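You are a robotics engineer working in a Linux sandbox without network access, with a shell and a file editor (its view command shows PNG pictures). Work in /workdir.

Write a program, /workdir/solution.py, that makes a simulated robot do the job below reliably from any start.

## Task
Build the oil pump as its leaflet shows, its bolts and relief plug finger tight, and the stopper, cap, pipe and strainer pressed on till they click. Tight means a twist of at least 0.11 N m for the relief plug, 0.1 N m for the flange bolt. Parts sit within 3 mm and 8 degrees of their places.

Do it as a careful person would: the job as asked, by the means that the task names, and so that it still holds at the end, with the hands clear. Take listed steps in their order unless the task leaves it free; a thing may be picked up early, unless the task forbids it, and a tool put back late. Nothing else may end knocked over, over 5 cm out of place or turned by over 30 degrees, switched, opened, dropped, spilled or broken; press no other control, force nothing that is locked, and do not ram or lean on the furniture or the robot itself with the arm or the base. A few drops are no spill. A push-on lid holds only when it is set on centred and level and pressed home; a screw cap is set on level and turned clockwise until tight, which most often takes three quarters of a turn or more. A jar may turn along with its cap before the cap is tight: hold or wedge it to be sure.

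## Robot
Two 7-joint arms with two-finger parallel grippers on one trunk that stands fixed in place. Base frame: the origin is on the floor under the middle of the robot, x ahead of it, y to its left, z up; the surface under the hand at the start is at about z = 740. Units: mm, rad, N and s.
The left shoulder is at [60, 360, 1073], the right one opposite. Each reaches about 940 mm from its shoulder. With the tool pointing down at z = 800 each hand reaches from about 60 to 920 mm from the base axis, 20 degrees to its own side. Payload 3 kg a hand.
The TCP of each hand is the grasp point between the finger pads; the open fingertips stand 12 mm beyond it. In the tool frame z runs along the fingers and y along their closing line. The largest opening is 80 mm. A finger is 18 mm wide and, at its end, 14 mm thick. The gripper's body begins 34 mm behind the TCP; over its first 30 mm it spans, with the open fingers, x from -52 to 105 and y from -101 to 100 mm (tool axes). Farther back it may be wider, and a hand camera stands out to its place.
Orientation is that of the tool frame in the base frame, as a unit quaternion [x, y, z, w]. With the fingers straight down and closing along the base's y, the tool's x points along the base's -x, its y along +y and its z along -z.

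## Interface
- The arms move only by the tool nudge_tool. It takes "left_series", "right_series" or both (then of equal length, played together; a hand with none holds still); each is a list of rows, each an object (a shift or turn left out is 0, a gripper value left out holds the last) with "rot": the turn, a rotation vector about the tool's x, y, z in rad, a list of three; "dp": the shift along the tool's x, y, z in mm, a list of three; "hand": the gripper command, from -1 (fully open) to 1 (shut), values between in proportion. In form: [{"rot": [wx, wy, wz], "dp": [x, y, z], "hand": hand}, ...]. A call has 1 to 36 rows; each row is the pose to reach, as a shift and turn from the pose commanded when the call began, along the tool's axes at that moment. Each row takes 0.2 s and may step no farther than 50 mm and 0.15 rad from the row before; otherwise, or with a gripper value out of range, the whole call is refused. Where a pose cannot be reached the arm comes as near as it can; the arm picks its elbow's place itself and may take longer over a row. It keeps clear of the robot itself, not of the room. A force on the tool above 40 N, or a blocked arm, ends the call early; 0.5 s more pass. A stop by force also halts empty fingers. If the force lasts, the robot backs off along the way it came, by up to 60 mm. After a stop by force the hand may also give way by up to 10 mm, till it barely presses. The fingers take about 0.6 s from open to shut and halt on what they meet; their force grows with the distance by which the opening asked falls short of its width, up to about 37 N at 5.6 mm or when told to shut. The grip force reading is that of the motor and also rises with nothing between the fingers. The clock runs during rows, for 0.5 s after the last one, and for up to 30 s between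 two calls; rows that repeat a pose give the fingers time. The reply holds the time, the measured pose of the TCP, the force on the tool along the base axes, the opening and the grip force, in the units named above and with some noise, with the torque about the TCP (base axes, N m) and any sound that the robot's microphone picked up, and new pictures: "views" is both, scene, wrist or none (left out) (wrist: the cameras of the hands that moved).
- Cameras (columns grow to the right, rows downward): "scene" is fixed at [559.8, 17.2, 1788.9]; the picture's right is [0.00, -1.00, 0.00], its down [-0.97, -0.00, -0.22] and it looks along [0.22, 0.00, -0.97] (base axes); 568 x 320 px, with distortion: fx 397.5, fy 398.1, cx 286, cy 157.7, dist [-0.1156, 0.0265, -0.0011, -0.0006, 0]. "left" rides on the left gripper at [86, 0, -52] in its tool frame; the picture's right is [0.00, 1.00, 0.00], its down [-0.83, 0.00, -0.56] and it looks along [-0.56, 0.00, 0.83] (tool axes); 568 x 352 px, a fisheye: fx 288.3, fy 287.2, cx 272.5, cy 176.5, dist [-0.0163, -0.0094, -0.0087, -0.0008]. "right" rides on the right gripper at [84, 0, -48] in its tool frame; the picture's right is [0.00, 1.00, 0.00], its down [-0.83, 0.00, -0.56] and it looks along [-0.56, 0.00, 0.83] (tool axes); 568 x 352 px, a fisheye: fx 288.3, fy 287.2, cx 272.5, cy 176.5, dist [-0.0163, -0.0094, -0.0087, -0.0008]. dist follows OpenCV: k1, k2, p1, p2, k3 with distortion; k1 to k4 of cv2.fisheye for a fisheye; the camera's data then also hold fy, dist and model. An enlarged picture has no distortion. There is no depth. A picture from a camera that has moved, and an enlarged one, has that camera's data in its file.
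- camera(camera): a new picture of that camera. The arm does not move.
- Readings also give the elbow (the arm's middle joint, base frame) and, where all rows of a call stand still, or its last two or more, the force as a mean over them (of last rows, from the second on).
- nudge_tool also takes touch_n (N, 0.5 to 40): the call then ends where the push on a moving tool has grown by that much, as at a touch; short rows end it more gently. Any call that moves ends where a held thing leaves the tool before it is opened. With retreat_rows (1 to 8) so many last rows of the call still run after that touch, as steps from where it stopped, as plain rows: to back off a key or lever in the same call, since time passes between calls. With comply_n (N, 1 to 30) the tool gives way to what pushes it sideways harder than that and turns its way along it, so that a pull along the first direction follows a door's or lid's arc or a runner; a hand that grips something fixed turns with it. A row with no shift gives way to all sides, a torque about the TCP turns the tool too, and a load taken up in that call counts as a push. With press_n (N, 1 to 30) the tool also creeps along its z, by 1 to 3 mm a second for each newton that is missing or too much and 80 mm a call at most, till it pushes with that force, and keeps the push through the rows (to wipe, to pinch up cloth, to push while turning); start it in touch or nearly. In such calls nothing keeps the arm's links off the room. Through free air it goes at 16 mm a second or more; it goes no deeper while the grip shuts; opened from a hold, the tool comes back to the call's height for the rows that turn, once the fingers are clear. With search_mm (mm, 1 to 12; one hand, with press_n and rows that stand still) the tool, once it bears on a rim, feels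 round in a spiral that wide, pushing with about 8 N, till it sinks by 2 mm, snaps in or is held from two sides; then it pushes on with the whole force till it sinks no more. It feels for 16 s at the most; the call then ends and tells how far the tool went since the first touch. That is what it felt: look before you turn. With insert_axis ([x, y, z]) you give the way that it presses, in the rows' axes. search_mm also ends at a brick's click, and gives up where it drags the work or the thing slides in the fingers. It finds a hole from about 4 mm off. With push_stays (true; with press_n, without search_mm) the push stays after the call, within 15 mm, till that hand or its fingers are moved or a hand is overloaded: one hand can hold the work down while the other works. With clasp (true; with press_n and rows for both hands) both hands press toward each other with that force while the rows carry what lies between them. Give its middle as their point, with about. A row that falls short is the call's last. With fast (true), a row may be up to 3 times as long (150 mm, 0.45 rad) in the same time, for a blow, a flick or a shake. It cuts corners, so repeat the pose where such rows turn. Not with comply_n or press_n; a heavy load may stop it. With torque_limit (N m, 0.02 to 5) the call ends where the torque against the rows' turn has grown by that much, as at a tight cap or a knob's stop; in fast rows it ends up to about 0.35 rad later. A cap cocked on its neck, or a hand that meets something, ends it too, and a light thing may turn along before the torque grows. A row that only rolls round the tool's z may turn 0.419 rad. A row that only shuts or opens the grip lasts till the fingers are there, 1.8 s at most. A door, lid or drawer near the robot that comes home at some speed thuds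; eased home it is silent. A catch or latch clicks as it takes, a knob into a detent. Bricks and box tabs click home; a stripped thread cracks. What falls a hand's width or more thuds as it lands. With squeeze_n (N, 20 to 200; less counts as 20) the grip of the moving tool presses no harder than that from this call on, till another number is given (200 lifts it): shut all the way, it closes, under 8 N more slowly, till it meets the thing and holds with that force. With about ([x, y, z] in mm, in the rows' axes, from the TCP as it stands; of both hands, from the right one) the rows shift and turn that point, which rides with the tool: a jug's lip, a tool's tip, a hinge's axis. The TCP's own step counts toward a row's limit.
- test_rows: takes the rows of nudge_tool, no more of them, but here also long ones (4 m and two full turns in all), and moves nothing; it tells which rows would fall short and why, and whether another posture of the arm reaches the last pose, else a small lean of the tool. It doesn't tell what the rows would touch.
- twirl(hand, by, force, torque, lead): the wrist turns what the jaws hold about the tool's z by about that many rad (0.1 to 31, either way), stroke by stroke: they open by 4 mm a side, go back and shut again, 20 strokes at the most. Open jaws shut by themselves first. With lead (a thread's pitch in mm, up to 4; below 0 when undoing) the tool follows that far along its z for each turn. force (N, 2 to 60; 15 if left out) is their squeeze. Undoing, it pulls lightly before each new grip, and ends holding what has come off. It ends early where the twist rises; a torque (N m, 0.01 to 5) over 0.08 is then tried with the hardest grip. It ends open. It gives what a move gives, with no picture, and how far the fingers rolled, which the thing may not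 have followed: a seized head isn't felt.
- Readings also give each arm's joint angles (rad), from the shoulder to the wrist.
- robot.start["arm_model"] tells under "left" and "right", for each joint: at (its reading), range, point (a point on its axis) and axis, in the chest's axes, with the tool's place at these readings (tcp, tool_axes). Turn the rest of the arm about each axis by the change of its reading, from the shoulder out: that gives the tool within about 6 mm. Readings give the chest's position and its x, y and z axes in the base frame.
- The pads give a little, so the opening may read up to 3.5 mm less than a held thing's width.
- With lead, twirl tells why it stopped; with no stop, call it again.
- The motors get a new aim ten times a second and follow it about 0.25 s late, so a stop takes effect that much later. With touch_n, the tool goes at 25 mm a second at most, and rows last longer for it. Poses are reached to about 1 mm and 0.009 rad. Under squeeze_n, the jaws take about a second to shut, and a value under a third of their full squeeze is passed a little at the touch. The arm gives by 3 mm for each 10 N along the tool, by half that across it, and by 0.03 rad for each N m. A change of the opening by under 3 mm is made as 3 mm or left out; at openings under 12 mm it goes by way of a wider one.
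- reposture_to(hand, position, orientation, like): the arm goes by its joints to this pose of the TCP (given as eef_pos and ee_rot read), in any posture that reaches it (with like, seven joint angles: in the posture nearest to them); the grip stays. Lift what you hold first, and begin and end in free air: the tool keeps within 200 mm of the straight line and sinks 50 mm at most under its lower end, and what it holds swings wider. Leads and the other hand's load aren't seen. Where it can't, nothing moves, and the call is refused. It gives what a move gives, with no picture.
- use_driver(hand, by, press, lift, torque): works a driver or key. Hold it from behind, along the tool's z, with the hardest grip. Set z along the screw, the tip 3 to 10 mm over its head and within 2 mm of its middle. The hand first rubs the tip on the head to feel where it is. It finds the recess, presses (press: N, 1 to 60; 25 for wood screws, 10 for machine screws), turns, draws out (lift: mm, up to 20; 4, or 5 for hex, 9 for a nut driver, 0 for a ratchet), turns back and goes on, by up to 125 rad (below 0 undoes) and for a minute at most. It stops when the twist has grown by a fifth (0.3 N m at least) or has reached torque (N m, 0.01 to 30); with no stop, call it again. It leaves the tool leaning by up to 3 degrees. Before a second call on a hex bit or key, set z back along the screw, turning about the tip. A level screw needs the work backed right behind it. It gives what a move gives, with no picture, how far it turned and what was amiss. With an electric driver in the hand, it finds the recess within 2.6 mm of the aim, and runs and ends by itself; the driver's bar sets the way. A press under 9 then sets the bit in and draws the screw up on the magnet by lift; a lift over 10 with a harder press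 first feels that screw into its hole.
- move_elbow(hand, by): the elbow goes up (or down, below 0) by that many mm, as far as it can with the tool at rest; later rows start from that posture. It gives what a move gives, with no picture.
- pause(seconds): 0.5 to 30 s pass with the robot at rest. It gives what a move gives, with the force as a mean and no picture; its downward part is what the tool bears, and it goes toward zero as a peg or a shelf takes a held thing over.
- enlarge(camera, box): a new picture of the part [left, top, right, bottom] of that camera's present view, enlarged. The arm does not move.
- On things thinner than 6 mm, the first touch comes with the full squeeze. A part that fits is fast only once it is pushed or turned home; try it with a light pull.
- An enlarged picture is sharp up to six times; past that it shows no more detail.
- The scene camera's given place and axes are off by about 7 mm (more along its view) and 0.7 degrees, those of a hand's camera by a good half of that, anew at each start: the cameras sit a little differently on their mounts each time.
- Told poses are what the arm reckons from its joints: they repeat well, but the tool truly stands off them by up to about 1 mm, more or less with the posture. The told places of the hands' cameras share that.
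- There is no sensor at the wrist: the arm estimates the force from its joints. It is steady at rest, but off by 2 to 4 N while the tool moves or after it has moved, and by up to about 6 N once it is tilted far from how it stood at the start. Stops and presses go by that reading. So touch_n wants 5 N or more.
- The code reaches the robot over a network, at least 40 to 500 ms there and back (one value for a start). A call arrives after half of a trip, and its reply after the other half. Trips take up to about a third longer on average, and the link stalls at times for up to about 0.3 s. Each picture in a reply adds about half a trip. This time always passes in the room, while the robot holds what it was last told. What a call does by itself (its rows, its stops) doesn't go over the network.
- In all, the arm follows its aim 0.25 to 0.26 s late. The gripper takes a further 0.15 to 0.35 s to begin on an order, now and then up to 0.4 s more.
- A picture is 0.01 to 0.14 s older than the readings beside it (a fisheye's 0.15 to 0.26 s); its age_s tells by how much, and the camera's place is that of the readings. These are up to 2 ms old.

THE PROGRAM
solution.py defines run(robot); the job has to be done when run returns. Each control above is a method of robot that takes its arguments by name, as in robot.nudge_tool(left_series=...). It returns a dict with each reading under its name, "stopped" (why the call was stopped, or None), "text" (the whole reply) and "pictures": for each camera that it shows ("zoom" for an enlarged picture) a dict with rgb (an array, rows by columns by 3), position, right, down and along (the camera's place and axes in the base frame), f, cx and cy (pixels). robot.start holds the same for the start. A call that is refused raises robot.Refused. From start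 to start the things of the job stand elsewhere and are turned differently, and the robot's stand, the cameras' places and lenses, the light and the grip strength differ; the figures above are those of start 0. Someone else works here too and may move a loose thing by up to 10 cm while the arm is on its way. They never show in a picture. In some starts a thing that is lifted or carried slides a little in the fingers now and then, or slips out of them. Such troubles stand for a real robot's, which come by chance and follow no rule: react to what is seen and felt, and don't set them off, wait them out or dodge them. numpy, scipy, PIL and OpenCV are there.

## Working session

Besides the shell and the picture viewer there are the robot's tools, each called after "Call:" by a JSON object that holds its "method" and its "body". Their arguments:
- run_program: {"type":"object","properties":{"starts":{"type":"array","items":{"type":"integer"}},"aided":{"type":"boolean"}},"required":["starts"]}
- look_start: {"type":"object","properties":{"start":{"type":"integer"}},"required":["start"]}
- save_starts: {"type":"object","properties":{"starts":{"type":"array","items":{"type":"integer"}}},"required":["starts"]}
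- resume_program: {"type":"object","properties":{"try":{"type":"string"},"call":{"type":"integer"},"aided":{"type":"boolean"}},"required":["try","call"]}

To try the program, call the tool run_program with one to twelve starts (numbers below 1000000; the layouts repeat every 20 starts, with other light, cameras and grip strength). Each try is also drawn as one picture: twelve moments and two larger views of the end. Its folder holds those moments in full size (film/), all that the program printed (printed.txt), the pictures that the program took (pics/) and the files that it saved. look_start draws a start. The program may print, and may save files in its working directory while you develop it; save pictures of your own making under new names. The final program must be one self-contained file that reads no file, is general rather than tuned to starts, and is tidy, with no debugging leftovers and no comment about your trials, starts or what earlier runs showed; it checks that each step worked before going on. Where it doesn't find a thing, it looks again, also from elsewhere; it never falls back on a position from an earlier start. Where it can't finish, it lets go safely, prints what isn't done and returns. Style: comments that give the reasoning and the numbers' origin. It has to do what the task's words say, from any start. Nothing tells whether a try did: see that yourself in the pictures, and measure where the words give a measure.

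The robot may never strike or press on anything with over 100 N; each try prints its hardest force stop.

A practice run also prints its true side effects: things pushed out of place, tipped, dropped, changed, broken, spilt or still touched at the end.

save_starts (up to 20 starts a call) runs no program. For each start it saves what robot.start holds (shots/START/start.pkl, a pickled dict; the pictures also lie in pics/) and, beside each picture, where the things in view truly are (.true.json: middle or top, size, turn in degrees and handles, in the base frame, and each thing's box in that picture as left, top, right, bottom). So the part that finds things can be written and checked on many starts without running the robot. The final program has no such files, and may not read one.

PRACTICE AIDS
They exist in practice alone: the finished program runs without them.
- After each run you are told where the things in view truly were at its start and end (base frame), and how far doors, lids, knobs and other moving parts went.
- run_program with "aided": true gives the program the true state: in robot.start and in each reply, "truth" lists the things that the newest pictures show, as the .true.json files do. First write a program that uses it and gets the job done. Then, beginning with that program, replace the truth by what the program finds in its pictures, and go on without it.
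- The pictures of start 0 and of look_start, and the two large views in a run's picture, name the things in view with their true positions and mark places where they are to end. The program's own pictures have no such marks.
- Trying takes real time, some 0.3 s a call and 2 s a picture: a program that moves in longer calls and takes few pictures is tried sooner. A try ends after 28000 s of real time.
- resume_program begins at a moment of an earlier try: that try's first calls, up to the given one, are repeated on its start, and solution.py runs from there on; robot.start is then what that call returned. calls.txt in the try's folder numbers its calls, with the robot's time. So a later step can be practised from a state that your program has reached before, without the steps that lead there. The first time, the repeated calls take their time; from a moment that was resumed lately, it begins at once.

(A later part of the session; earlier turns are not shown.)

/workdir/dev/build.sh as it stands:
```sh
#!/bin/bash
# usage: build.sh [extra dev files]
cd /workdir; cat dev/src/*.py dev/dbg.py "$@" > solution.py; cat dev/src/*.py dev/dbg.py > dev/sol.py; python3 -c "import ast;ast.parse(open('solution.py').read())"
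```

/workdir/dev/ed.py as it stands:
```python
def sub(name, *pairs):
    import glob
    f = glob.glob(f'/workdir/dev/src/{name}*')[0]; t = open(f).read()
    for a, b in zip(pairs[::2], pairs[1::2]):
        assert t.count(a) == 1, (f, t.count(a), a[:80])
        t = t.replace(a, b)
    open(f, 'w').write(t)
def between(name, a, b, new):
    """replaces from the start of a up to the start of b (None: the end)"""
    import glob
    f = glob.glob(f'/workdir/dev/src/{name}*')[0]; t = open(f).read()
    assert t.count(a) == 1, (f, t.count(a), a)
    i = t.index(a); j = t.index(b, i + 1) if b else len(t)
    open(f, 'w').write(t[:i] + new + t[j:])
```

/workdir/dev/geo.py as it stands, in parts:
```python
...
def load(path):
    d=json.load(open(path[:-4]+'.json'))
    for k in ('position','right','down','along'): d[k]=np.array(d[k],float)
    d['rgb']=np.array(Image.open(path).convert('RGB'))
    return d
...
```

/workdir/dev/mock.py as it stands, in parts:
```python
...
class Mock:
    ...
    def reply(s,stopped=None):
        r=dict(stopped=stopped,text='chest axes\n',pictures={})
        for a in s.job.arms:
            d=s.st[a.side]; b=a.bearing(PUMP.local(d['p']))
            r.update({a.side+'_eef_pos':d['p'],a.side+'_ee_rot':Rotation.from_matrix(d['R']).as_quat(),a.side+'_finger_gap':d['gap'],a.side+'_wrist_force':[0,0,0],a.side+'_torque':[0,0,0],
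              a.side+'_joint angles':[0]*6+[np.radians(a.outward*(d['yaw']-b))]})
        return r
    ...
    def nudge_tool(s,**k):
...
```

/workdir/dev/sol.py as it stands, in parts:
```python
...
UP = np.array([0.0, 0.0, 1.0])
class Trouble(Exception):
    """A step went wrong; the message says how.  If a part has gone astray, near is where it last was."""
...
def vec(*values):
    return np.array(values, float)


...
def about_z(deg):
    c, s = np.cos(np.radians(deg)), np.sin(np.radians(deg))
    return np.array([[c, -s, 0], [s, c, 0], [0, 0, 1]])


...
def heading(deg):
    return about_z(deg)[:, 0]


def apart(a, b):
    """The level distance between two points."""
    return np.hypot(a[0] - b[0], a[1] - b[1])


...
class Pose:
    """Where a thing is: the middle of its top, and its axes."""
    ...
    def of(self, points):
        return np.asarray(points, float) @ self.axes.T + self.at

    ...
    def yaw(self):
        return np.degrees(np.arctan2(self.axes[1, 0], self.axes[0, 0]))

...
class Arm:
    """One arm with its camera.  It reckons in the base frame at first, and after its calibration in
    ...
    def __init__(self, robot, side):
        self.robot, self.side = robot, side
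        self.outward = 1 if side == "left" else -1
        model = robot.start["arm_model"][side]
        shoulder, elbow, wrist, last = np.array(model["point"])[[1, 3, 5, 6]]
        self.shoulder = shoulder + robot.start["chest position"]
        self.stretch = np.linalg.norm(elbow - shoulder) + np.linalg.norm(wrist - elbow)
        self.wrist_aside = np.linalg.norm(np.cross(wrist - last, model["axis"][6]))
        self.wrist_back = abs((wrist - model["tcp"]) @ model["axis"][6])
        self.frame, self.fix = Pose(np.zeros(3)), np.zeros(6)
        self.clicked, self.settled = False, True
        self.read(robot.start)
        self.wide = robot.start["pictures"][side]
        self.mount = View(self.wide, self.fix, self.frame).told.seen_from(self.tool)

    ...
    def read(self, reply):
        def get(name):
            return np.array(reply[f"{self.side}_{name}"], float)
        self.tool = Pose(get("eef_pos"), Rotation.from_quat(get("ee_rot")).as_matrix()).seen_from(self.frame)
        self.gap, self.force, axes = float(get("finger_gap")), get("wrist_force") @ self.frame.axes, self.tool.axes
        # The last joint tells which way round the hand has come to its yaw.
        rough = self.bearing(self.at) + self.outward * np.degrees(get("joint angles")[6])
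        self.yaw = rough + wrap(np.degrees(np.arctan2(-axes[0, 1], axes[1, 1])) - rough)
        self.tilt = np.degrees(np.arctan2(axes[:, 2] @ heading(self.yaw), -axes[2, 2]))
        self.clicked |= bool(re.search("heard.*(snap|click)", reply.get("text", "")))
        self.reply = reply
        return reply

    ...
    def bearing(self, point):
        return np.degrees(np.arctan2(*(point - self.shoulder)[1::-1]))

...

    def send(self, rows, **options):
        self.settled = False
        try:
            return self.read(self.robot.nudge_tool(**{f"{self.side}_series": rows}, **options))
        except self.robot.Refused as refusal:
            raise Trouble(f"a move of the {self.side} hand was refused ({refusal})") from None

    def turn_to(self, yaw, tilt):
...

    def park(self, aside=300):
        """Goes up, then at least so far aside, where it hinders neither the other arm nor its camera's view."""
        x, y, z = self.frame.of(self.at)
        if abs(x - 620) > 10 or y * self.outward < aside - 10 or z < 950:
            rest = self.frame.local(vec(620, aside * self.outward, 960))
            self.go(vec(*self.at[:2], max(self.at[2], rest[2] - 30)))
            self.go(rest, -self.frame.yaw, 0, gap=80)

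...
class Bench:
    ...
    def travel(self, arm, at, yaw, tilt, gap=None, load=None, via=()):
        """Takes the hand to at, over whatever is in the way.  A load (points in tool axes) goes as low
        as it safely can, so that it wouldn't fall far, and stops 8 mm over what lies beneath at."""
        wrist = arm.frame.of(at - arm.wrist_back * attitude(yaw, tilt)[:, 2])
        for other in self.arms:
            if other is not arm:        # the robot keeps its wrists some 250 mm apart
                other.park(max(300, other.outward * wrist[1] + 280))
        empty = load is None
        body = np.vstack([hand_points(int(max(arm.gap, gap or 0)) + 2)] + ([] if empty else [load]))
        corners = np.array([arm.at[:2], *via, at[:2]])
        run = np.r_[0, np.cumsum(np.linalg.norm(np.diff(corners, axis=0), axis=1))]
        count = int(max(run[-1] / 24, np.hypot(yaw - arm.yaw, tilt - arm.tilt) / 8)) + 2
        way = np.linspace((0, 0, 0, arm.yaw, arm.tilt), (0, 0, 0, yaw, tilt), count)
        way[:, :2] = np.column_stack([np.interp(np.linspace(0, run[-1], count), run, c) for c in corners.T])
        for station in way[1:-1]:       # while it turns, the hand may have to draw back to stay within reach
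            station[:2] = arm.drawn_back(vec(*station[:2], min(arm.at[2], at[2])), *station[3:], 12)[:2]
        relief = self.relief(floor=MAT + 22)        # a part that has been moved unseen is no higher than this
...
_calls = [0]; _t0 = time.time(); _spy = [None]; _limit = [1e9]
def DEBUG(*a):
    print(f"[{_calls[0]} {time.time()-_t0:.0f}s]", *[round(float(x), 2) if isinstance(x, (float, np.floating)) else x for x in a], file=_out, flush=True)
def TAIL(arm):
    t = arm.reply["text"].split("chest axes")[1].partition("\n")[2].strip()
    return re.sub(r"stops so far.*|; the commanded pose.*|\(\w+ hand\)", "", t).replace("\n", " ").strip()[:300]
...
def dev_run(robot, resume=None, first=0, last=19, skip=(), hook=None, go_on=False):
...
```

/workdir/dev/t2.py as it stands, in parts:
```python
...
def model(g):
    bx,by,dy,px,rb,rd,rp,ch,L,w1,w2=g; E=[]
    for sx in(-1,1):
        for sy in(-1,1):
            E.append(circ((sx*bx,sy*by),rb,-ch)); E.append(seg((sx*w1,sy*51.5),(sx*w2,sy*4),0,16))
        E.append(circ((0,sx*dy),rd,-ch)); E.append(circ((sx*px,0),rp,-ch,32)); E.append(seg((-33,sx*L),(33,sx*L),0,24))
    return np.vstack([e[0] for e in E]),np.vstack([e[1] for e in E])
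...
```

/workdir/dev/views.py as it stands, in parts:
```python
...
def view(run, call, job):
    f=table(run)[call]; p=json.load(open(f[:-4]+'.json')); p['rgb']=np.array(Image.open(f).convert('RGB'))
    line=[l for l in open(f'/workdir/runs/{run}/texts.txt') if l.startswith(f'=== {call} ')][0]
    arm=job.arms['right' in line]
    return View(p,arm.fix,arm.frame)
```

```bash
cd /workdir && cat > dev/jx.py <<'EOF'
import re,sys,glob
run=glob.glob(f'/workdir/runs/{sys.argv[1]}*')[0]; a,b=int(sys.argv[2]),int(sys.argv[3]); s=sys.argv[4]
for blk in open(run+'/texts.txt').read().split('=== ')[1:]:
    L=blk.strip().split('\n'); n=int(L[0].split()[0])
    if n<a or n>b or 'enlarge' in L[0] or 'camera' in L[0] or 'pause' in L[0]: continue
    g=lambda k:next((l.split(': ',1)[1] for l in L if l.startswith(k)),'')
    rest=[l for l in L[1:] if not re.match(r'(left|right)[_ ]|clock|chest|stops so far',l)]
    print(L[0][:50], g('clock'), g(s+'_eef_pos'), g(s+'_joint'), ' '.join(rest)[:int(sys.argv[5]) if len(sys.argv)>5 else 420])
EOF
python3 dev/jx.py 031_start130 401 407 right 700; python3 dev/jx.py 031_start130 414 417 right; python3 - <<'EOF'
import pickle,glob,numpy as np
np.set_printoptions(precision=3,suppress=True)
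s=pickle.load(open(sorted(glob.glob('/workdir/shots/*/start.pkl'))[0],'rb'))
for side in ('left','right'):
    m=s['arm_model'][side]
    for k in m: print(side,k,np.array(m[k]).tolist())
print([k for k in s])
EOF
```

```text
403 nudge_tool {'right_series': 11} 653.3 [773.3, -45.9, 871.5] [0.527, 1.15, 0.079, 0.819, 2.398, -0.576, -2.178] 
404 nudge_tool {'right_series': 6} 654.3 [772.8, -45.6, 871.4] [0.585, 1.164, -0.103, 0.771, 2.686, -0.56, -2.344] 
405 nudge_tool {'right_series': 9} 656.5 [772.9, -45.6, 872.0] [0.585, 1.164, -0.103, 0.771, 2.684, -0.562, -2.344] 
406 nudge_tool {'right_series': 9} 658.2 [772.3, -44.7, 873.3] [0.576, 1.175, -0.084, 0.745, 2.681, -0.581, -2.363] 
407 nudge_tool {'right_series': 9} 659.6 [772.1, -44.3, 873.2] [0.576, 1.175, -0.084, 0.744, 2.681, -0.581, -2.361] 
414 nudge_tool {'right_series': 9} 670.1 [766.1, -37.6, 881.4] [0.552, 1.134, -0.023, 0.784, 2.676, -0.579, -2.429] 
415 nudge_tool {'right_series': 2} 671.3 [763.8, -38.4, 906.0] [0.6, 1.082, -0.157, 0.817, 2.857, -0.576, -2.525] 
416 nudge_tool {'right_series': 1} 672.3 [764.5, -39.5, 916.5] [0.6, 1.052, -0.152, 0.843, 2.848, -0.567, -2.52] 
left at [0.11118, -0.11833, 0.11432, 2.27347, 0.01623, 0.98594, 0.21572]
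left range [[-2.86234, 2.86234], [-1.72788, 1.72788], [-2.86234, 2.86234], [0.10472, 3.03687], [-2.86234, 2.86234], [-0.57596, 3.12414], [-3.64774, 2.07694]]
left point [[60.0, 360.0, 0.0], [60.0, 360.0, 0.0], [22.9, 364.1, 313.8], [102.8, 345.7, 323.5], [459.7, 266.1, 180.2], [459.7, 266.1, 180.2], [545.6, 247.3, 73.2]]
left axis [[0.0, 0.0, -1.0], [0.1109, 0.9938, 0.0], [0.1172, -0.0131, -0.993], [0.2228, 0.9748, 0.0135], [-0.8143, 0.1785, 0.5522], [0.2141, 0.9768, 0.0], [0.0002, 0.0, 1.0]]
left slides [False, False, False, False, False, False, False]
left tcp [545.6, 247.3, -26.8]
left tool_axes [[-1.0, 0.0001, 0.0002], [0.0001, 1.0, 0.0], [-0.0002, 0.0, -1.0]]
right at [0.13718, 0.06039, 0.09058, 2.09963, -0.00628, 0.9821, 0.23091]
right range [[-2.86234, 2.86234], [-1.72788, 1.72788], [-2.86234, 2.86234], [0.10472, 3.03687], [-2.86234, 2.86234], [-0.57596, 3.12414], [-3.64774, 2.07694]]
right point [[60.0, -360.0, 0.0], [60.0, -360.0, 0.0], [78.9, -357.4, 315.4], [159.1, -338.8, 310.5], [514.6, -255.7, 165.7], [514.6, -255.7, 165.7], [600.3, -235.5, 58.7]]
right axis [[0.0, 0.0, 1.0], [-0.1368, 0.9906, 0.0], [0.0598, 0.0083, 0.9982], [-0.2256, 0.9742, 0.0055], [0.8094, 0.1905, -0.5556], [-0.229, 0.9734, 0.0002], [-0.0003, 0.0002, -1.0]]
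right slides [False, False, False, False, False, False, False]
right tcp [600.2, -235.5, -41.3]
right tool_axes [[-1.0, -0.0001, 0.0003], [-0.0001, 1.0, 0.0002], [-0.0003, 0.0002, -1.0]]
['stopped', 'text', 'clock', 'left_eef_pos', 'left_ee_rot', 'left_wrist_force', 'left_torque', 'left_finger_gap', 'left_grip_force', 'left_joint angles', 'left_elbow', 'right_eef_pos', 'right_ee_rot', 'right_wrist_force', 'right_torque', 'right_finger_gap', 'right_grip_force', 'right_joint angles', 'right_elbow', 'chest position', 'chest axes', 'pictures', 'arm_model']
```

```bash
cd /workdir && cat > dev/jstat.py <<'EOF'
import re,glob,json,sys,numpy as np
from scipy.spatial.transform import Rotation
np.set_printoptions(precision=2,suppress=True,linewidth=200)
wrap=lambda d:(d+180)%360-180
W=[]
for f in sorted(glob.glob(f'/workdir/runs/{sys.argv[1]}/texts.txt')):
    out=[]
    t=open(f).read()
    for s,o in (('left',1),('right',-1)):
        J=np.array([json.loads(x) for x in re.findall(s+r'_joint angles: (.*)',t)])
        if not len(J): continue
        P=np.array([json.loads(x) for x in re.findall(s+r'_eef_pos: (.*)',t)]); Q=np.array([json.loads(x) for x in re.findall(s+r'_ee_rot: (.*)',t)])
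        n=min(len(J),len(P),len(Q)); J,P,Q=J[:n],P[:n],Q[:n]
        R=Rotation.from_quat(Q).as_matrix(); yaw=np.degrees(np.arctan2(-R[:,0,1],R[:,1,1])); b=np.degrees(np.arctan2(P[:,1]-360*o,P[:,0]-60))
        e1=abs(wrap(yaw-b-o*np.degrees(J[:,6]))).max(); e2=abs(wrap(yaw-b-o*np.degrees(J[:,6]+J[:,4]))).max()
        W.append([e1,e2,abs(J[:,4]).max(),J[:,5].min()])
        if J[:,5].min()<0.25 or abs(J[:,4]).max()>1.2:
            neg=J[J[:,5]<0]
            out.append(f"{s[0]} j5max {abs(J[:,4]).max():.2f} j6min {J[:,5].min():.2f} j5|neg {abs(neg[:,4]).max() if len(neg) else 0:.2f} e {e1:.0f}/{e2:.0f}")
    if out: print(f.split('/')[3],' | '.join(out), 'OOR' if 'out of reach' in t else '')
W=np.array(W); print(W.max(0),W.min(0),np.median(W,0))
EOF
python3 dev/jstat.py '0[23]*'; grep -h "out of reach" runs/031_start130/texts.txt | sort | uniq -c | sort -rn | head -4 | cut -c1-600
```

```text
021_start46 l j5max 0.70 j6min 0.07 j5|neg 0.00 e 22/18 
021_start48 l j5max 0.65 j6min 0.08 j5|neg 0.00 e 21/20 
021_start49 l j5max 0.67 j6min 0.18 j5|neg 0.00 e 21/19 
021_start50 l j5max 0.66 j6min 0.23 j5|neg 0.00 e 20/18 
021_start51 l j5max 0.66 j6min 0.23 j5|neg 0.00 e 21/20 
021_start52 l j5max 0.71 j6min 0.23 j5|neg 0.00 e 22/19 
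021_start53 l j5max 1.71 j6min 0.18 j5|neg 0.00 e 99/17 
021_start55 l j5max 0.59 j6min 0.23 j5|neg 0.00 e 16/20 | r j5max 1.77 j6min -0.24 j5|neg 0.43 e 82/20 
021_start56 l j5max 2.15 j6min 0.15 j5|neg 0.00 e 110/31 | r j5max 1.82 j6min -0.20 j5|neg 0.80 e 118/23 
022_start57 l j5max 0.68 j6min 0.20 j5|neg 0.00 e 21/21 
022_start59 l j5max 0.63 j6min 0.18 j5|neg 0.00 e 20/21 
022_start60 l j5max 0.86 j6min 0.20 j5|neg 0.00 e 25/27 
022_start61 l j5max 0.66 j6min 0.18 j5|neg 0.00 e 20/19 
022_start62 l j5max 0.83 j6min 0.09 j5|neg 0.00 e 24/29 
022_start63 l j5max 0.70 j6min 0.18 j5|neg 0.00 e 22/20 
022_start64 l j5max 1.70 j6min -0.10 j5|neg 0.09 e 89/22 
022_start65 l j5max 2.24 j6min 0.46 j5|neg 0.00 e 105/29 OOR
022_start67 l j5max 1.30 j6min -0.35 j5|neg 1.30 e 77/21 | r j5max 1.69 j6min 0.30 j5|neg 0.00 e 90/17 
022_start68 l j5max 1.93 j6min 0.06 j5|neg 0.00 e 102/20 
022_start69 l j5max 0.72 j6min 0.17 j5|neg 0.00 e 25/22 
023_start70 l j5max 1.44 j6min 0.03 j5|neg 0.00 e 75/24 | r j5max 1.47 j6min 0.42 j5|neg 0.00 e 66/22 
023_start72 r j5max 1.40 j6min -0.54 j5|neg 1.40 e 77/32 
023_start73 l j5max 2.71 j6min -0.17 j5|neg 0.21 e 147/22 
023_start74 l j5max 2.25 j6min -0.54 j5|neg 1.03 e 116/38 
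023_start75 l j5max 2.09 j6min -0.11 j5|neg 0.08 e 112/20 
023_start76 r j5max 2.07 j6min -0.17 j5|neg 0.63 e 91/29 
023_start79 l j5max 0.84 j6min 0.07 j5|neg 0.00 e 47/20 
023_start80 l j5max 0.84 j6min -0.26 j5|neg 0.81 e 66/24 
027_start113 l j5max 0.68 j6min 0.08 j5|neg 0.00 e 21/20 
027_start114 l j5max 0.61 j6min 0.18 j5|neg 0.00 e 20/17 
027_start115 l j5max 1.89 j6min -0.08 j5|neg 0.11 e 94/34 
027_start116 r j5max 1.08 j6min 0.08 j5|neg 0.00 e 40/22 
027_start117 l j5max 2.18 j6min -0.36 j5|neg 0.05 e 114/26 
027_start118 l j5max 1.98 j6min 0.04 j5|neg 0.00 e 86/76 OOR
027_start119 l j5max 2.26 j6min -0.11 j5|neg 0.14 e 117/19 | r j5max 0.78 j6min -0.20 j5|neg 0.78 e 44/22 
027_start120 l j5max 2.38 j6min -0.07 j5|neg 0.79 e 111/28 
029_start84 r j5max 0.51 j6min 0.10 j5|neg 0.00 e 32/18 
029_start85 r j5max 0.73 j6min 0.13 j5|neg 0.00 e 50/19 
029_start86 r j5max 0.51 j6min 0.00 j5|neg 0.00 e 34/18 
029_start87 r j5max 0.50 j6min 0.20 j5|neg 0.00 e 16/18 
029_start89 r j5max 0.49 j6min 0.01 j5|neg 0.00 e 37/17 
029_start92 r j5max 0.48 j6min 0.17 j5|neg 0.00 e 16/17 
030_start3 l j5max 0.84 j6min -0.27 j5|neg 0.69 e 34/29 
030_start97 l j5max 0.78 j6min -0.26 j5|neg 0.56 e 33/27 
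030_start98 l j5max 0.55 j6min 0.24 j5|neg 0.00 e 14/18 
031_start121 l j5max 0.92 j6min 0.24 j5|neg 0.00 e 27/29 | r j5max 1.57 j6min -0.12 j5|neg 1.06 e 74/30 
031_start122 l j5max 0.66 j6min 0.20 j5|neg 0.00 e 21/20 
031_start123 l j5max 0.67 j6min 0.08 j5|neg 0.00 e 21/19 
031_start124 l j5max 0.68 j6min 0.18 j5|neg 0.00 e 21/20 
031_start125 l j5max 0.71 j6min 0.08 j5|neg 0.00 e 22/20 
031_start126 l j5max 0.74 j6min 0.18 j5|neg 0.00 e 22/21 | r j5max 1.10 j6min -0.47 j5|neg 0.16 e 44/32 
031_start127 l j5max 2.19 j6min -0.20 j5|neg 0.08 e 112/20 
031_start128 l j5max 0.67 j6min 0.17 j5|neg 0.00 e 21/19 
031_start129 l j5max 0.66 j6min 0.18 j5|neg 0.00 e 21/21 
031_start130 r j5max 2.86 j6min -0.58 j5|neg 2.86 e 161/24 OOR
031_start131 l j5max 0.68 j6min 0.08 j5|neg 0.00 e 21/20 
031_start132 l j5max 0.71 j6min 0.21 j5|neg 0.00 e 22/20 | r j5max 1.74 j6min -0.13 j5|neg 1.25 e 86/36 
[160.93  75.53   2.86   1.03] [ 0.47  0.17  0.01 -0.58] [17.44 19.54  0.59  0.35]
      3 right hand out of reach, approached as far as the arm can: row 3 (row 3: joint 5, 6 at its end (1 is at the shoulder); short by 22.0 mm and 0.122 rad)
      3 right hand out of reach, approached as far as the arm can: row 3 (row 3: joint 5, 6 at its end (1 is at the shoulder); short by 21.0 mm and 0.122 rad)
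      1 right hand out of reach, approached as far as the arm can: row 4 (row 4: joint 6 at its end (1 is at the shoulder); short by 2.0 mm and 0.157 rad)
      1 right hand out of reach, approached as far as the arm can: row 3 (row 3: joint 6 at its end (1 is at the shoulder); short by 24.0 mm and 0.14 rad)
```

View /workdir/runs/031_start130/film.png

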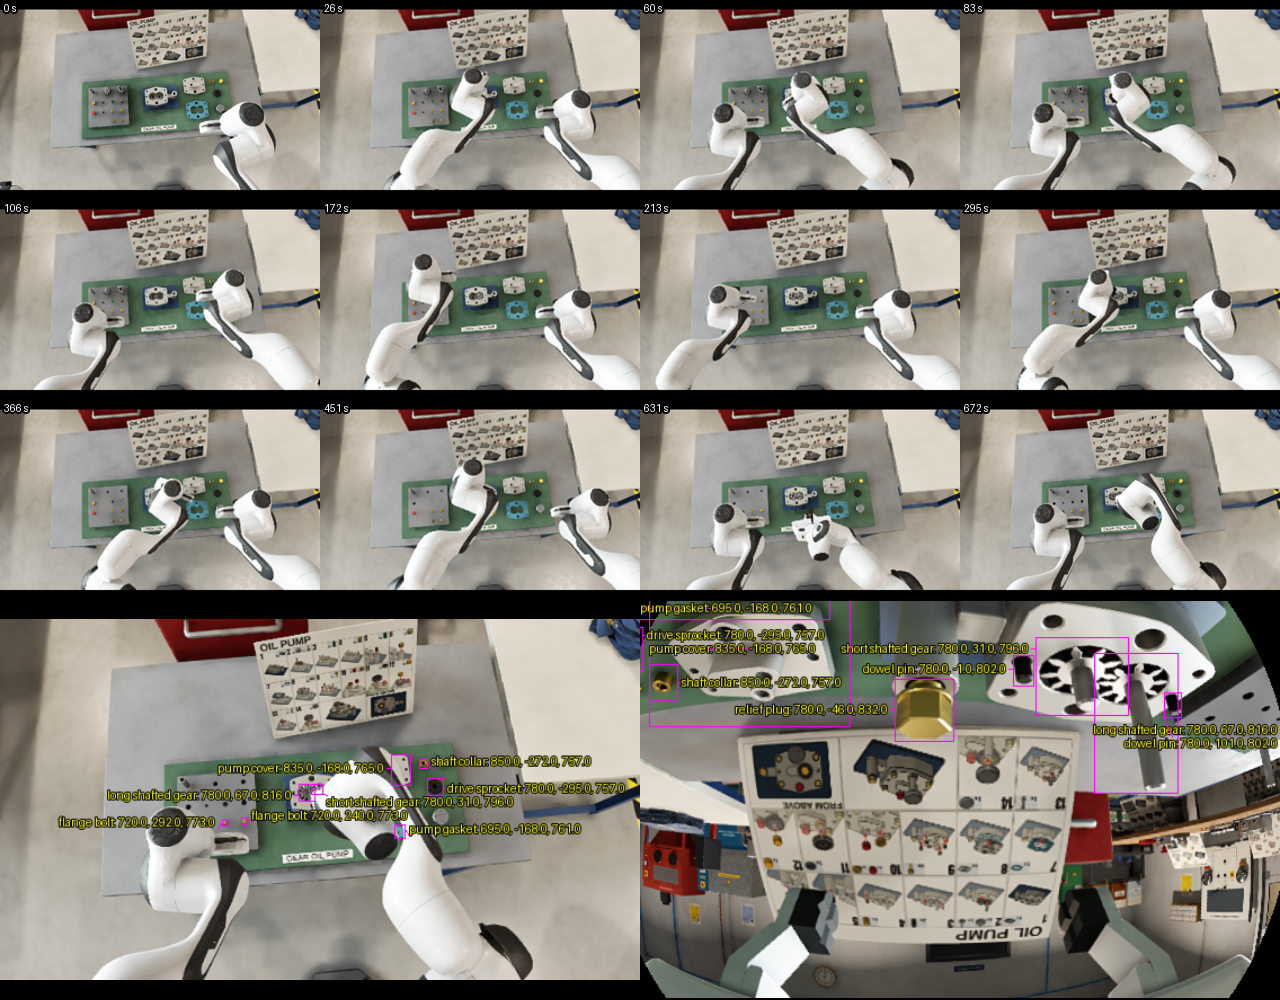

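```bash
cd /workdir && cp -r dev/src dev/src_031 && cat > /tmp/e.py <<'EOF'
import sys; sys.path.insert(0,'/workdir/dev')
from ed import *
sub('d', '''        self.frame, self.fix = Pose(np.zeros(3)), np.zeros(6)
''', '''        self.first_posture = [float(angle) for angle in model["at"]]
        self.frame, self.fix = Pose(np.zeros(3)), np.zeros(6)
''', '''        # The last joint tells which way round the hand has come to its yaw.
        rough = self.bearing(self.at) + self.outward * np.degrees(get("joint angles")[6])
''', '''        # The rolls of the forearm and of the last joint tell which way round the hand has come to its yaw.
        forearm, bend, last = get("joint angles")[4:]
        self.flipped = abs(forearm) > (1.4 if bend < 0 else 2.75)       # the forearm's range ends at 2.86
        rough = self.bearing(self.at) + self.outward * np.degrees(forearm + last)
''', '''    def send(self, rows, **options):
        self.settled = False
        try:
            return self.read(self.robot.nudge_tool(**{f"{self.side}_series": rows}, **options))
        except self.robot.Refused as refusal:
            raise Trouble(f"a move of the {self.side} hand was refused ({refusal})") from None
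''', '''    def order(self, control, **arguments):
        self.settled = False
        try:
            return self.read(control(**arguments))
        except self.robot.Refused as refusal:
            raise Trouble(f"a move of the {self.side} hand was refused ({refusal})") from None

    def send(self, rows, **options):
        return self.order(self.robot.nudge_tool, **{f"{self.side}_series": rows}, **options)
''', '''    def park(self, aside=300):
        """Goes up, then at least so far aside, where it hinders neither the other arm nor its camera's view."""
''', '''    def unwind(self):
        """At a strong tilt the wrist passes its straight posture, where it may flip over and then run into the ends
        of its joints.  If it has, the hand rises as if the whole arm swung up, which asks nothing of the wrist.
        300 mm over the table there is room to go back to the first posture."""
        if not self.flipped:
            return
        for _ in range(3):
            rise = 1040 - self.frame.of(self.at)[2]
            up, swing = np.array([UP, heading(self.bearing(self.at) - 90)]) @ self.tool.axes
            if rise > 30:
                self.send([dict(dp=(height * up).tolist(), rot=(height / apart(self.at, self.shoulder) * swing).tolist())
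                           for height in np.linspace(0, rise, 9)[1:]])
        self.order(self.robot.reposture_to, hand=self.side, position=[620, 300 * self.outward, 1040],
                   orientation=[0, 1, 0, 0], like=self.first_posture)

    def park(self, aside=300):
        """Goes up, then at least so far aside, where it hinders neither the other arm nor its camera's view."""
        self.unwind()
''')
sub('g', '''        empty = load is None
''', '''        arm.unwind()
        empty = load is None
''')
EOF
python3 /tmp/e.py
cat > dev/r_32.py <<'EOF'
def run(robot):
    def hook(job):
        _calls[0] = 402
        for a in job.arms: a.first_posture = [0.13, 0.06, 0.09, 2.1, 0, 0.98, 0.23]
        p = job.parts[6]; p.pose, p.entered = Pose(vec(0, -96, 40.6), about_z(-23.5)), True
        unwind = Arm.unwind; skip = [SKIP]
        def mine(self):
            if self.flipped and skip[0]: skip[0] -= 1; return
            was = self.flipped; unwind(self)
            if was: DEBUG("UNWOUND", self.at, self.yaw, self.tilt, self.reply[self.side + "_joint angles"], TAIL(self))
        Arm.unwind = mine
    dev_run(robot, "/workdir/runs/031_start130/state_6.pkl", 6, 7, hook=hook)
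SKIP = 1
EOF
dev/build.sh dev/r_32.py; cat dev/r_28.py | head -8
```

```text
def run(robot):
    def hook(job):
        Job.tighten = lambda self, part: None
        g = job.parts[7]; g.pose = None
        DEBUG("PAT", job.pat_down(g))
    dev_run(robot, resume="/workdir/runs/027_start112/state_7.pkl", first=7, last=9, hook=hook)
```

Call:
{"method": "resume_program", "body": {"try": "031_start130", "call": 402}}

```text
start 130: the program ran to its end; ended at 798 s after 94 calls; force stops 0; side effects: none; picture: runs/032_start130/film.png
truly, at the start (base frame, mm): long shafted gear middle [835.0, 239.0, 802.0], turned -90.0 degrees; short shafted gear middle [835.0, 317.0, 782.0], turned -90.0 degrees; dowel pin middle [775.0, 344.0, 770.0], turned -90.0 degrees; dowel pin middle [720.0, 344.0, 770.0], turned -90.0 degrees; relief plunger middle [775.0, 240.0, 771.0], turned -90.0 degrees; relief spring middle [775.0, 292.0, 771.0], turned -90.0 degrees; pump gasket middle [695.0, -168.0, 761.0], turned -90.0 degrees; pump cover middle [835.0, -168.0, 765.0], turned -90.0 degrees; shaft collar middle [850.0, -272.0, 757.0], turned -90.0 degrees; drive sprocket middle [780.0, -295.0, 757.0], turned -90.0 degrees; relief plug middle [775.0, 395.0, 770.0], turned -90.0 degrees; flange bolt middle [720.0, 240.0, 773.0], turned -90.0 degrees; flange bolt middle [720.0, 292.0, 773.0], turned -90.0 degrees; flange bolt middle [668.0, 240.0, 773.0], turned -90.0 degrees; flange bolt middle [668.0, 292.0, 773.0], turned -90.0 degrees; outlet stopper middle [720.0, 395.0, 768.0], turned -90.0 degrees
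truly, at the end (base frame, mm): long shafted gear middle [780.0, 67.0, 816.0], turned -114.0 degrees; short shafted gear middle [780.0, 31.0, 796.0], turned -103.0 degrees; dowel pin middle [780.0, -1.0, 802.0], turned -145.0 degrees; dowel pin middle [780.0, 101.0, 802.0], turned -176.0 degrees; relief plunger middle [780.0, -46.0, 781.0], turned -104.0 degrees; pump gasket middle [695.0, -168.0, 761.0], turned -90.0 degrees; pump cover middle [835.0, -168.0, 765.0], turned -90.0 degrees; shaft collar middle [850.0, -272.0, 757.0], turned -90.0 degrees; drive sprocket middle [780.0, -295.0, 757.0], turned -90.0 degrees; relief plug middle [780.0, -46.0, 826.0], turned -9.0 degrees; flange bolt middle [720.0, 240.0, 773.0], turned -90.0 degrees; flange bolt middle [720.0, 292.0, 773.0], turned -90.0 degrees; flange bolt middle [668.0, 240.0, 773.0], turned -90.0 degrees; flange bolt middle [668.0, 292.0, 773.0], turned -90.0 degrees; retaining cap middle [850.0, -326.0, 759.0], turned -90.0 degrees; pick-up pipe middle [835.0, 395.0, 791.0], turned -90.0 degrees
Trying again: the right hand didn't get to [  0. -96.  62.]: out of reach.
```

```bash
cd /workdir; head -8 runs/032_start130/out.txt | cut -c1-260; python3 dev/jx.py 032_start130 402 412 right 300
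```

```text
[404 618s] LOST the right hand didn't get to [  0. -96.  62.]: out of reach None
[406 622s] UNWOUND [-160.7 -350.6  238. ] -0.18 0.23 [0.131, 0.073, -0.024, 2.061, 0.0, 1.005, 0.108] 
[409 626s]   pump 0.78 [-0.2 -0.3  0. ] 0.0
[412 629s]   gauge relief plug 0.9 0.92 40.18 -24.75 0.0 
[413 631s]   tighten right 0
[416 634s]   gauge relief plug 0.6 0.93 40.79 -29.13 0.0 
[420 639s]   shut False [ 0.2 -0.4  1. ] 17.8 150.97 [-0.  -0.5  1.8]
[421 651s]   stroke -58.89 17.8 [-0.6 -3.8  2.5] [0.35, -0.03, 0.02] 1.4 False 
403 nudge_tool {'right_series': 11} 653.1 [772.4, -45.3, 871.9] [0.539, 1.15, 0.054, 0.817, 2.417, -0.576, -2.183] 
404 nudge_tool {'right_series': 6} 654.1 [772.6, -45.7, 871.8] [0.569, 1.164, -0.054, 0.77, 2.616, -0.572, -2.313] 
405 nudge_tool {'right_series': 8} 656.5 [772.3, -45.7, 1040.2] [0.672, 0.78, -0.166, 1.112, 2.491, -0.442, -2.114] 
406 reposture_to {'hand': 'right', 'position': [62 660.8 [619.4, -300.5, 1040.0] [0.131, 0.073, -0.024, 2.061, 0.0, 1.005, 0.108] 
407 nudge_tool {'right_series': 20} 665.7 [766.6, 44.0, 952.1] [0.394, 0.866, 0.192, 1.152, -0.173, 0.878, 0.065] 
410 nudge_tool {'right_series': 9} 670.3 [765.9, -53.2, 892.4] [0.305, 0.929, 0.169, 1.115, -0.154, 1.108, -0.049] 
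```

```bash
cd /workdir && python3 dev/ends.py 031; cat dev/ends.py | head -20
```

```text
# usage: ends.py 024   (the right hand's end view of every start, pump and labels)
import sys,glob
from PIL import Image, ImageDraw
fs=sorted(glob.glob(f'/workdir/runs/{sys.argv[1]}_*/film.png'))
W=Image.new('RGB',(4*420,300*((len(fs)+3)//4)))
for k,f in enumerate(fs):
    i=Image.open(f).convert('RGB').crop((110,660,530,960)); ImageDraw.Draw(i).text((3,3),f.split('/')[-2],fill=(0,0,255)); W.paste(i,(420*(k%4),300*(k//4)))
W.save('/workdir/m0.png')
```

View /workdir/m0.png

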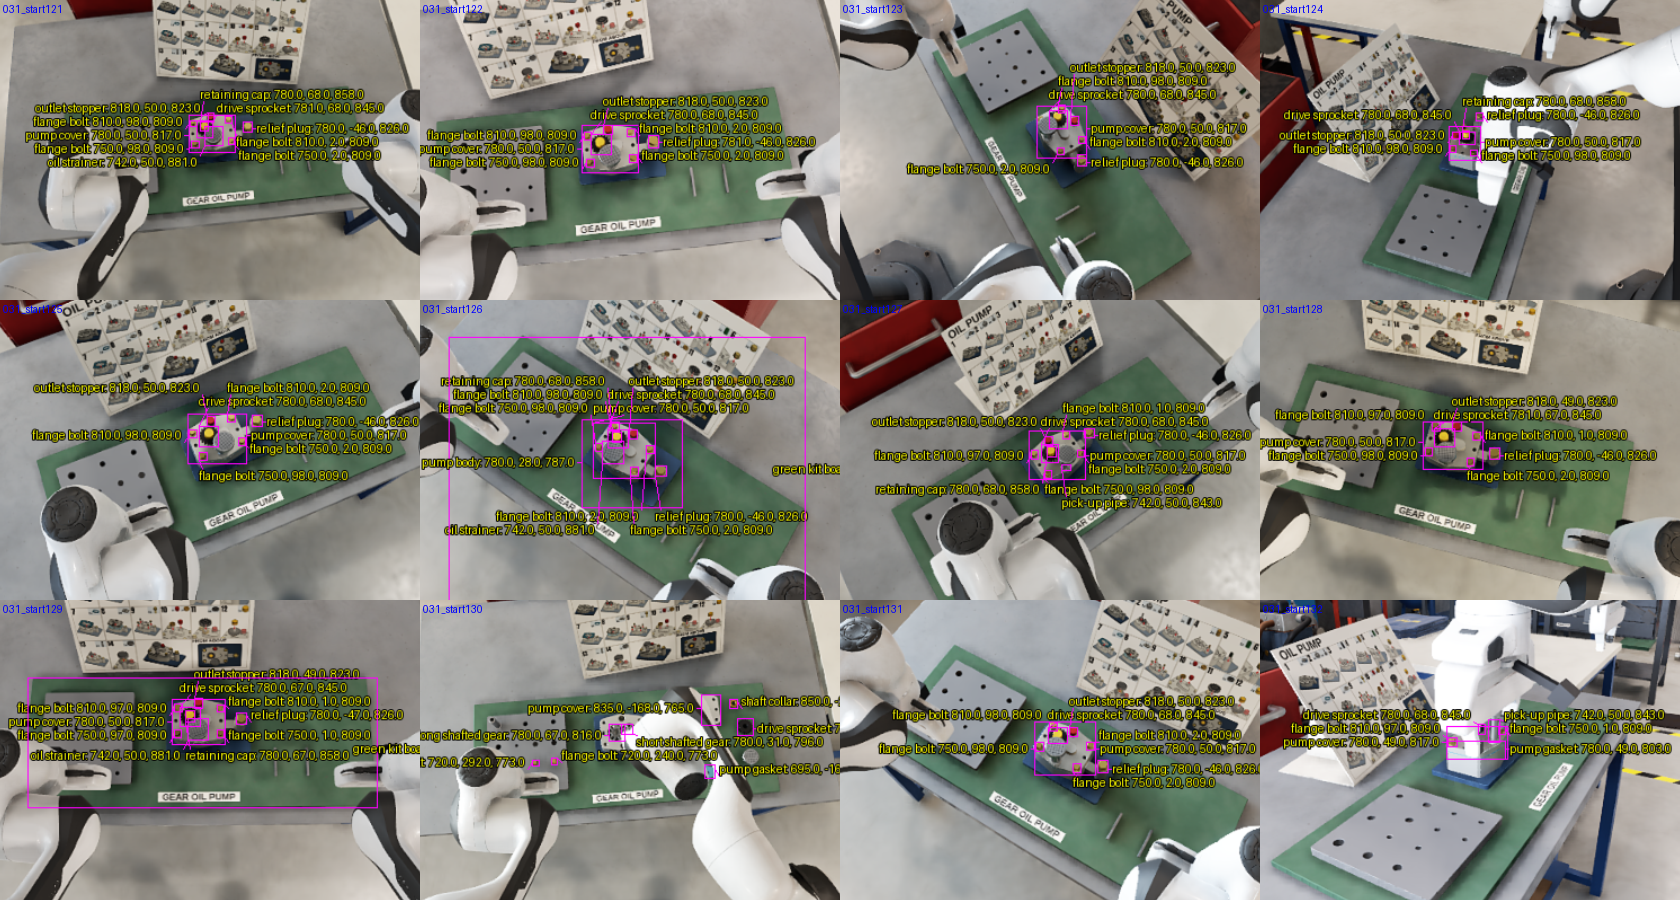

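```bash
cd /workdir && for s in 121 122 123 124 125 126 127 128 129 131 132; do echo "$s: $(grep -o 'heard.*' runs/031_start$s/texts.txt | sed 's/ at .*//; s/(.*//' | sort | uniq -c | tr -s ' ' | tr '\n' ';' | cut -c1-200) | presses: $(grep -c '  press ' runs/031_start$s/out.txt) searched: $(grep -c searched runs/031_start$s/out.txt) | $(grep 'pressed' runs/031_start$s/out.txt | awk '{print $NF}' | tr '\n' ' ')"; done
```

```text
121:  4 heard: snap; | presses: 6 searched: 2 | False False True True True True 
122:  4 heard: snap; | presses: 6 searched: 0 | False False True True True True 
123:  4 heard: snap; | presses: 6 searched: 0 | False False True True True True 
124:  4 heard: snap; | presses: 6 searched: 1 | False False True True True True 
125:  4 heard: snap; | presses: 6 searched: 2 | False False True True True True 
126:  4 heard: snap; | presses: 6 searched: 1 | False False True True True True 
127:  4 heard: snap; | presses: 6 searched: 0 | False False True True True True 
128:  4 heard: snap; | presses: 6 searched: 1 | False False True True True True 
129:  4 heard: snap; | presses: 6 searched: 0 | False False True True True True 
131:  4 heard: snap; | presses: 6 searched: 1 | False False True True True True 
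132:  4 heard: snap; | presses: 6 searched: 3 | False False True True True True 
```

```bash
cd /workdir && for s in 121 124 125 126 128 131 132; do awk -v s=$s '/ plan 0 /{p=$3" "$4" "$5; a=""} /in hand|lower/{sub(/^\[[^]]*\] */,""); last3=last2; last2=last1; last1=$0} /searched/{sub(/^\[[^]]*\] */,""); print s, p, "|", last1, "|", substr($0,1,190)}' runs/031_start$s/out.txt; done; echo; for s in 121 122 123 124 125 126 127 128 129 131 132; do grep -h "gauge" runs/031_start$s/out.txt | awk '{n=$4; i=5; while ($i !~ /^0\.|^1\.0/) {n=n" "$i; i++}; if ($i<0.42 && $(i+1)<0.6) printf "%s: %s %s z%s; ", n, $i, $(i+1), $(i+2)}'; echo " <$s"; done
```

```text
121 long gear plan | lower 14 True [ 0.2  0.3 18.9] [-0.6 -1.2 -3.4] 11.9 | searched 59.41 [1.7 0.4] [-9.9 -3.5  7.5] 
121 dowel 2 plan | lower 14 False [ 0.3 -0.3  6.5] [-5.2  2.7 10.8] 6.8 | searched 15.63 [-0.2 -0.3] [-1.   1.   0.5] stopped in row 4 : it sank and bears again, or is held from two sides
124 long gear plan | lower 14 True [ 0.   0.7 21. ] [-2.2 -1.7 -2.2] 12.0 | searched 59.29 [-0.5 -0.5] [-2.5 -1.2  7.3] 
125 long gear plan | lower 14 True [ 0.4  0.2 20.8] [ 1.2 -0.2 -3.2] 12.0 | searched 59.78 [ 0.6 -0.6] [ 0.2 -0.2 -1.3] stopped in row 4 : it sank and bears again, or is held from two sides
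125 stopper plan 0 | lower 8 False [0.3 0.5 4.3] [-3.9 -0.4  3.5] 16.8 | searched 32.97 [-0.9  0.9] [2.4 0.9 0.4] stopped in row 4 : it sank and bears again, or is held from two sides
126 long gear plan | lower 14 True [ 1.   0.2 22.3] [0.8 1.1 0.9] 11.6 | searched 67.23 [ 2.6 -1.7] [ 1.  -0.3 -1.6] stopped in row 4 : it sank and bears again, or is held from two sides
128 long gear plan | lower 14 True [ 0.  -0.3 23.1] [-2.  -0.1  1.7] 11.5 | searched 67.91 [ 1.3 -3.4] [-1.1 -0.  -1.9] stopped in row 4 : it sank and bears again, or is held from two sides
131 long gear plan | lower 14 True [ 0.5 -0.3 21.7] [ 0.2  0.4 -0.5] 11.9 | searched 59.09 [ 1.3 -0.8] [ 1.1  1.6 -0.2] stopped in row 4 : it sank and bears again, or is held from two sides
132 long gear plan | lower 14 True [ 0.6 -0.1 21.8] [1.4 1.1 0. ] 11.5 | searched 66.79 [-3.   1.2] [ 1.1  0.3 -0.4] stopped in row 4 : it sank and bears again, or is held from two sides
132 long gear plan | lower 14 True [ 1.  -0.1 21.6] [2.1 0.9 0.5] 11.5 | searched 58.89 [-0.3 -0. ] [ 1.8 -0.6 -2. ] stopped in row 4 : it sank and bears again, or is held from two sides
132 relief plug plan | lower 14 False [-0.1  0.1  3. ] [-0.7  0.8  8.2] 20.4 | searched 42.46 [-0.2  0.1] [1.  1.4 3.2] stopped in row 4 : it sank and bears again, or is held from two sides

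flange bolt 3: 0.41 0.42 z28.31; flange bolt 3: 0.38 0.38 z27.49; flange bolt 3: 0.34 0.39 z26.82; flange bolt 3: 0.33 0.3 z26.12; flange bolt 3: 0.36 0.39 z25.47; flange bolt 3: 0.33 0.26 z25.09;  <121
gasket: 0.38 0.57 z2.65; flange bolt 3: 0.38 0.38 z31.03; flange bolt 3: 0.36 0.38 z30.15; flange bolt 3: 0.3 0.3 z29.66; flange bolt 3: 0.33 0.31 z28.76; flange bolt 3: 0.22 0.24 z28.4; flange bolt 3: 0.22 0.2 z27.05; flange bolt 3: 0.22 0.2 z27.47; flange bolt 3: 0.2 0.2 z28.1; flange bolt 3: 0.2 0.2 z23.64;  <122
dowel 2: 0.29 0.24 z19.27; flange bolt 3: 0.41 0.53 z30.24; flange bolt 3: 0.38 0.44 z28.53; flange bolt 3: 0.41 0.38 z27.85; flange bolt 3: 0.31 0.38 z26.25; flange bolt 3: 0.36 0.37 z25.43; flange bolt 3: 0.34 0.36 z25.51;  <123
 <124
flange bolt 3: 0.41 0.45 z28.57; flange bolt 3: 0.39 0.37 z26.38; flange bolt 3: 0.33 0.34 z25.83; flange bolt 3: 0.31 0.32 z25.68; flange bolt 3: 0.31 0.31 z25.57;  <125
 <126
flange bolt 3: 0.38 0.39 z28.59; flange bolt 3: 0.29 0.29 z27.77; flange bolt 3: 0.34 0.34 z26.97; flange bolt 3: 0.28 0.29 z26.09; flange bolt 3: 0.2 0.2 z25.24; flange bolt 3: 0.21 0.2 z26.19;  <127
flange bolt 3: 0.4 0.42 z27.08; flange bolt 3: 0.39 0.4 z25.33;  <128
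flange bolt 3: 0.4 0.37 z25.64; flange bolt 3: 0.38 0.35 z25.06; flange bolt 3: 0.35 0.35 z24.8;  <129
flange bolt 3: 0.41 0.4 z28.85; flange bolt 3: 0.38 0.4 z27.36; flange bolt 3: 0.4 0.42 z26.99; flange bolt 3: 0.32 0.38 z25.97; flange bolt 3: 0.35 0.34 z25.2; flange bolt 3: 0.26 0.29 z25.11;  <131
flange bolt 3: 0.33 0.42 z28.24; flange bolt 3: 0.34 0.35 z27.42; flange bolt 3: 0.34 0.35 z26.57; flange bolt 3: 0.33 0.33 z25.86; flange bolt 3: 0.33 0.33 z25.36; flange bolt 3: 0.29 0.29 z24.82;  <132
```

```bash
cd /workdir && python3 - <<'EOF'
import re,glob,collections,numpy as np
G=collections.defaultdict(list); T=[]; F=collections.defaultdict(list); E=[]
for f in sorted(glob.glob('runs/031_*/out.txt')):
    part=None
    for l in open(f):
        l=l.split('] ',1)[-1]
        m=re.match(r'(.*) plan 0',l)
        if m: part=re.sub(r' \d','',m.group(1))
        m=re.match(r'\s*glance (\S+)',l)
        if m: G[part].append(float(m.group(1)))
        m=re.match(r'\s*in tower (.*)',l)
        if m: T.append(m.group(1).replace('relief ',''))
        m=re.match(r'found (\D+)(?: \d)? ([01]\.\d+)',l)
        if m: F[m.group(1)].append(float(m.group(2)))
        m=re.match(r'LOST the (.*?) (slipped|had|has|isn)',l)
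        if m: E.append([f[14:17],m.group(1),m.group(2)])
        m=re.match(r'\s*examined \S+ \[.*?\] \S+ (\S+) \[.*?\] (\S+) \S+ (\S+)',l)
        if m: E[-1].append(f"{m.group(1)}/{float(m.group(2)):.0f}{'' if m.group(3)=='True' else 'x'}")
for k,v in G.items(): print(k,'glance',sorted(v)[:4],'found',sorted(F[k])[:2])
print(sorted(T))
for e in E: print(*e)
EOF
```

```text
short gear glance [0.81, 0.82, 0.83, 0.83] found [0.77, 0.78]
long gear glance [0.82, 0.84, 0.84, 0.85] found [0.76, 0.78]
dowel glance [0.76, 0.81, 0.88, 0.9] found [0.62, 0.65]
relief plunger glance [0.89, 0.9, 0.93, 0.94] found [0.77, 0.8]
relief spring glance [0.61, 0.63, 0.65, 0.65] found [0.56, 0.64]
relief plug glance [0.54, 0.57, 0.58, 0.63] found [0.68, 0.68]
gasket glance [0.62, 0.65, 0.66, 0.68] found [0.71, 0.72]
cover glance [0.55, 0.58, 0.58, 0.58] found [0.66, 0.68]
flange bolt glance [0.76, 0.79, 0.8, 0.82] found [0.45, 0.54]
stopper glance [0.75, 0.76, 0.82, 0.82] found [0.79, 0.8]
collar glance [0.83, 0.86, 0.87, 0.87] found [0.61, 0.62]
sprocket glance [0.65, 0.67, 0.7, 0.7] found [0.49, 0.57]
cap glance [0.85, 0.85, 0.89, 0.95] found [0.89, 0.9]
pipe glance [0.86, 0.87, 0.89, 0.9] found [0.67, 0.78]
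strainer glance [0.04, 0.08, 0.64, 0.77] found [0.55, 0.57]
['plunger 0.74 0.0', 'plunger 1.0 0.0', 'plunger 1.0 0.0', 'plunger 1.0 0.0', 'plunger 1.0 0.0', 'plunger 1.0 0.0', 'plunger 1.0 0.0', 'plunger 1.0 0.0', 'plunger 1.0 0.0', 'plunger 1.0 0.0', 'plunger 1.0 0.0', 'plunger 1.0 0.0', 'spring 0.51 0.0', 'spring 0.51 0.0', 'spring 0.53 0.0', 'spring 0.55 0.0', 'spring 0.57 0.0', 'spring 0.57 0.0', 'spring 0.58 0.0', 'spring 0.61 0.0', 'spring 0.62 0.0', 'spring 0.66 0.0', 'spring 0.71 0.0', 'spring 0.87 0.0']
121 relief plug slipped 0.87/0
121 relief plug slipped 0.13/100 0.7/100
121 stopper slipped 0.8/65
121 stopper had 0.85/90
121 stopper had 0.95/0
121 strainer slipped 0.83/0
124 relief spring slipped 0.76/0
125 strainer has 0.84/0
126 relief plunger slipped 0.93/90
126 relief plunger had 0.81/90
126 collar slipped 0.75/0
126 collar slipped 0.82/0
126 pipe slipped 0.89/0
127 dowel 2 slipped 0.84/90
127 dowel 2 had 0.86/90
127 relief plug slipped 0.75/0
127 cover slipped 0.77/0
127 strainer has 0.73/0
128 sprocket slipped 0.78/0
128 sprocket slipped 0.35/90 0.75/0
129 pipe slipped 0.84/0
129 strainer slipped 0.7/0
130 relief plug slipped 0.88/0
130 relief plug slipped 0.77/71
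130 relief plug had 0.75/100
132 relief plug slipped 0.7/100
132 relief plug had 0.7/100
132 cover slipped 0.8/0
```

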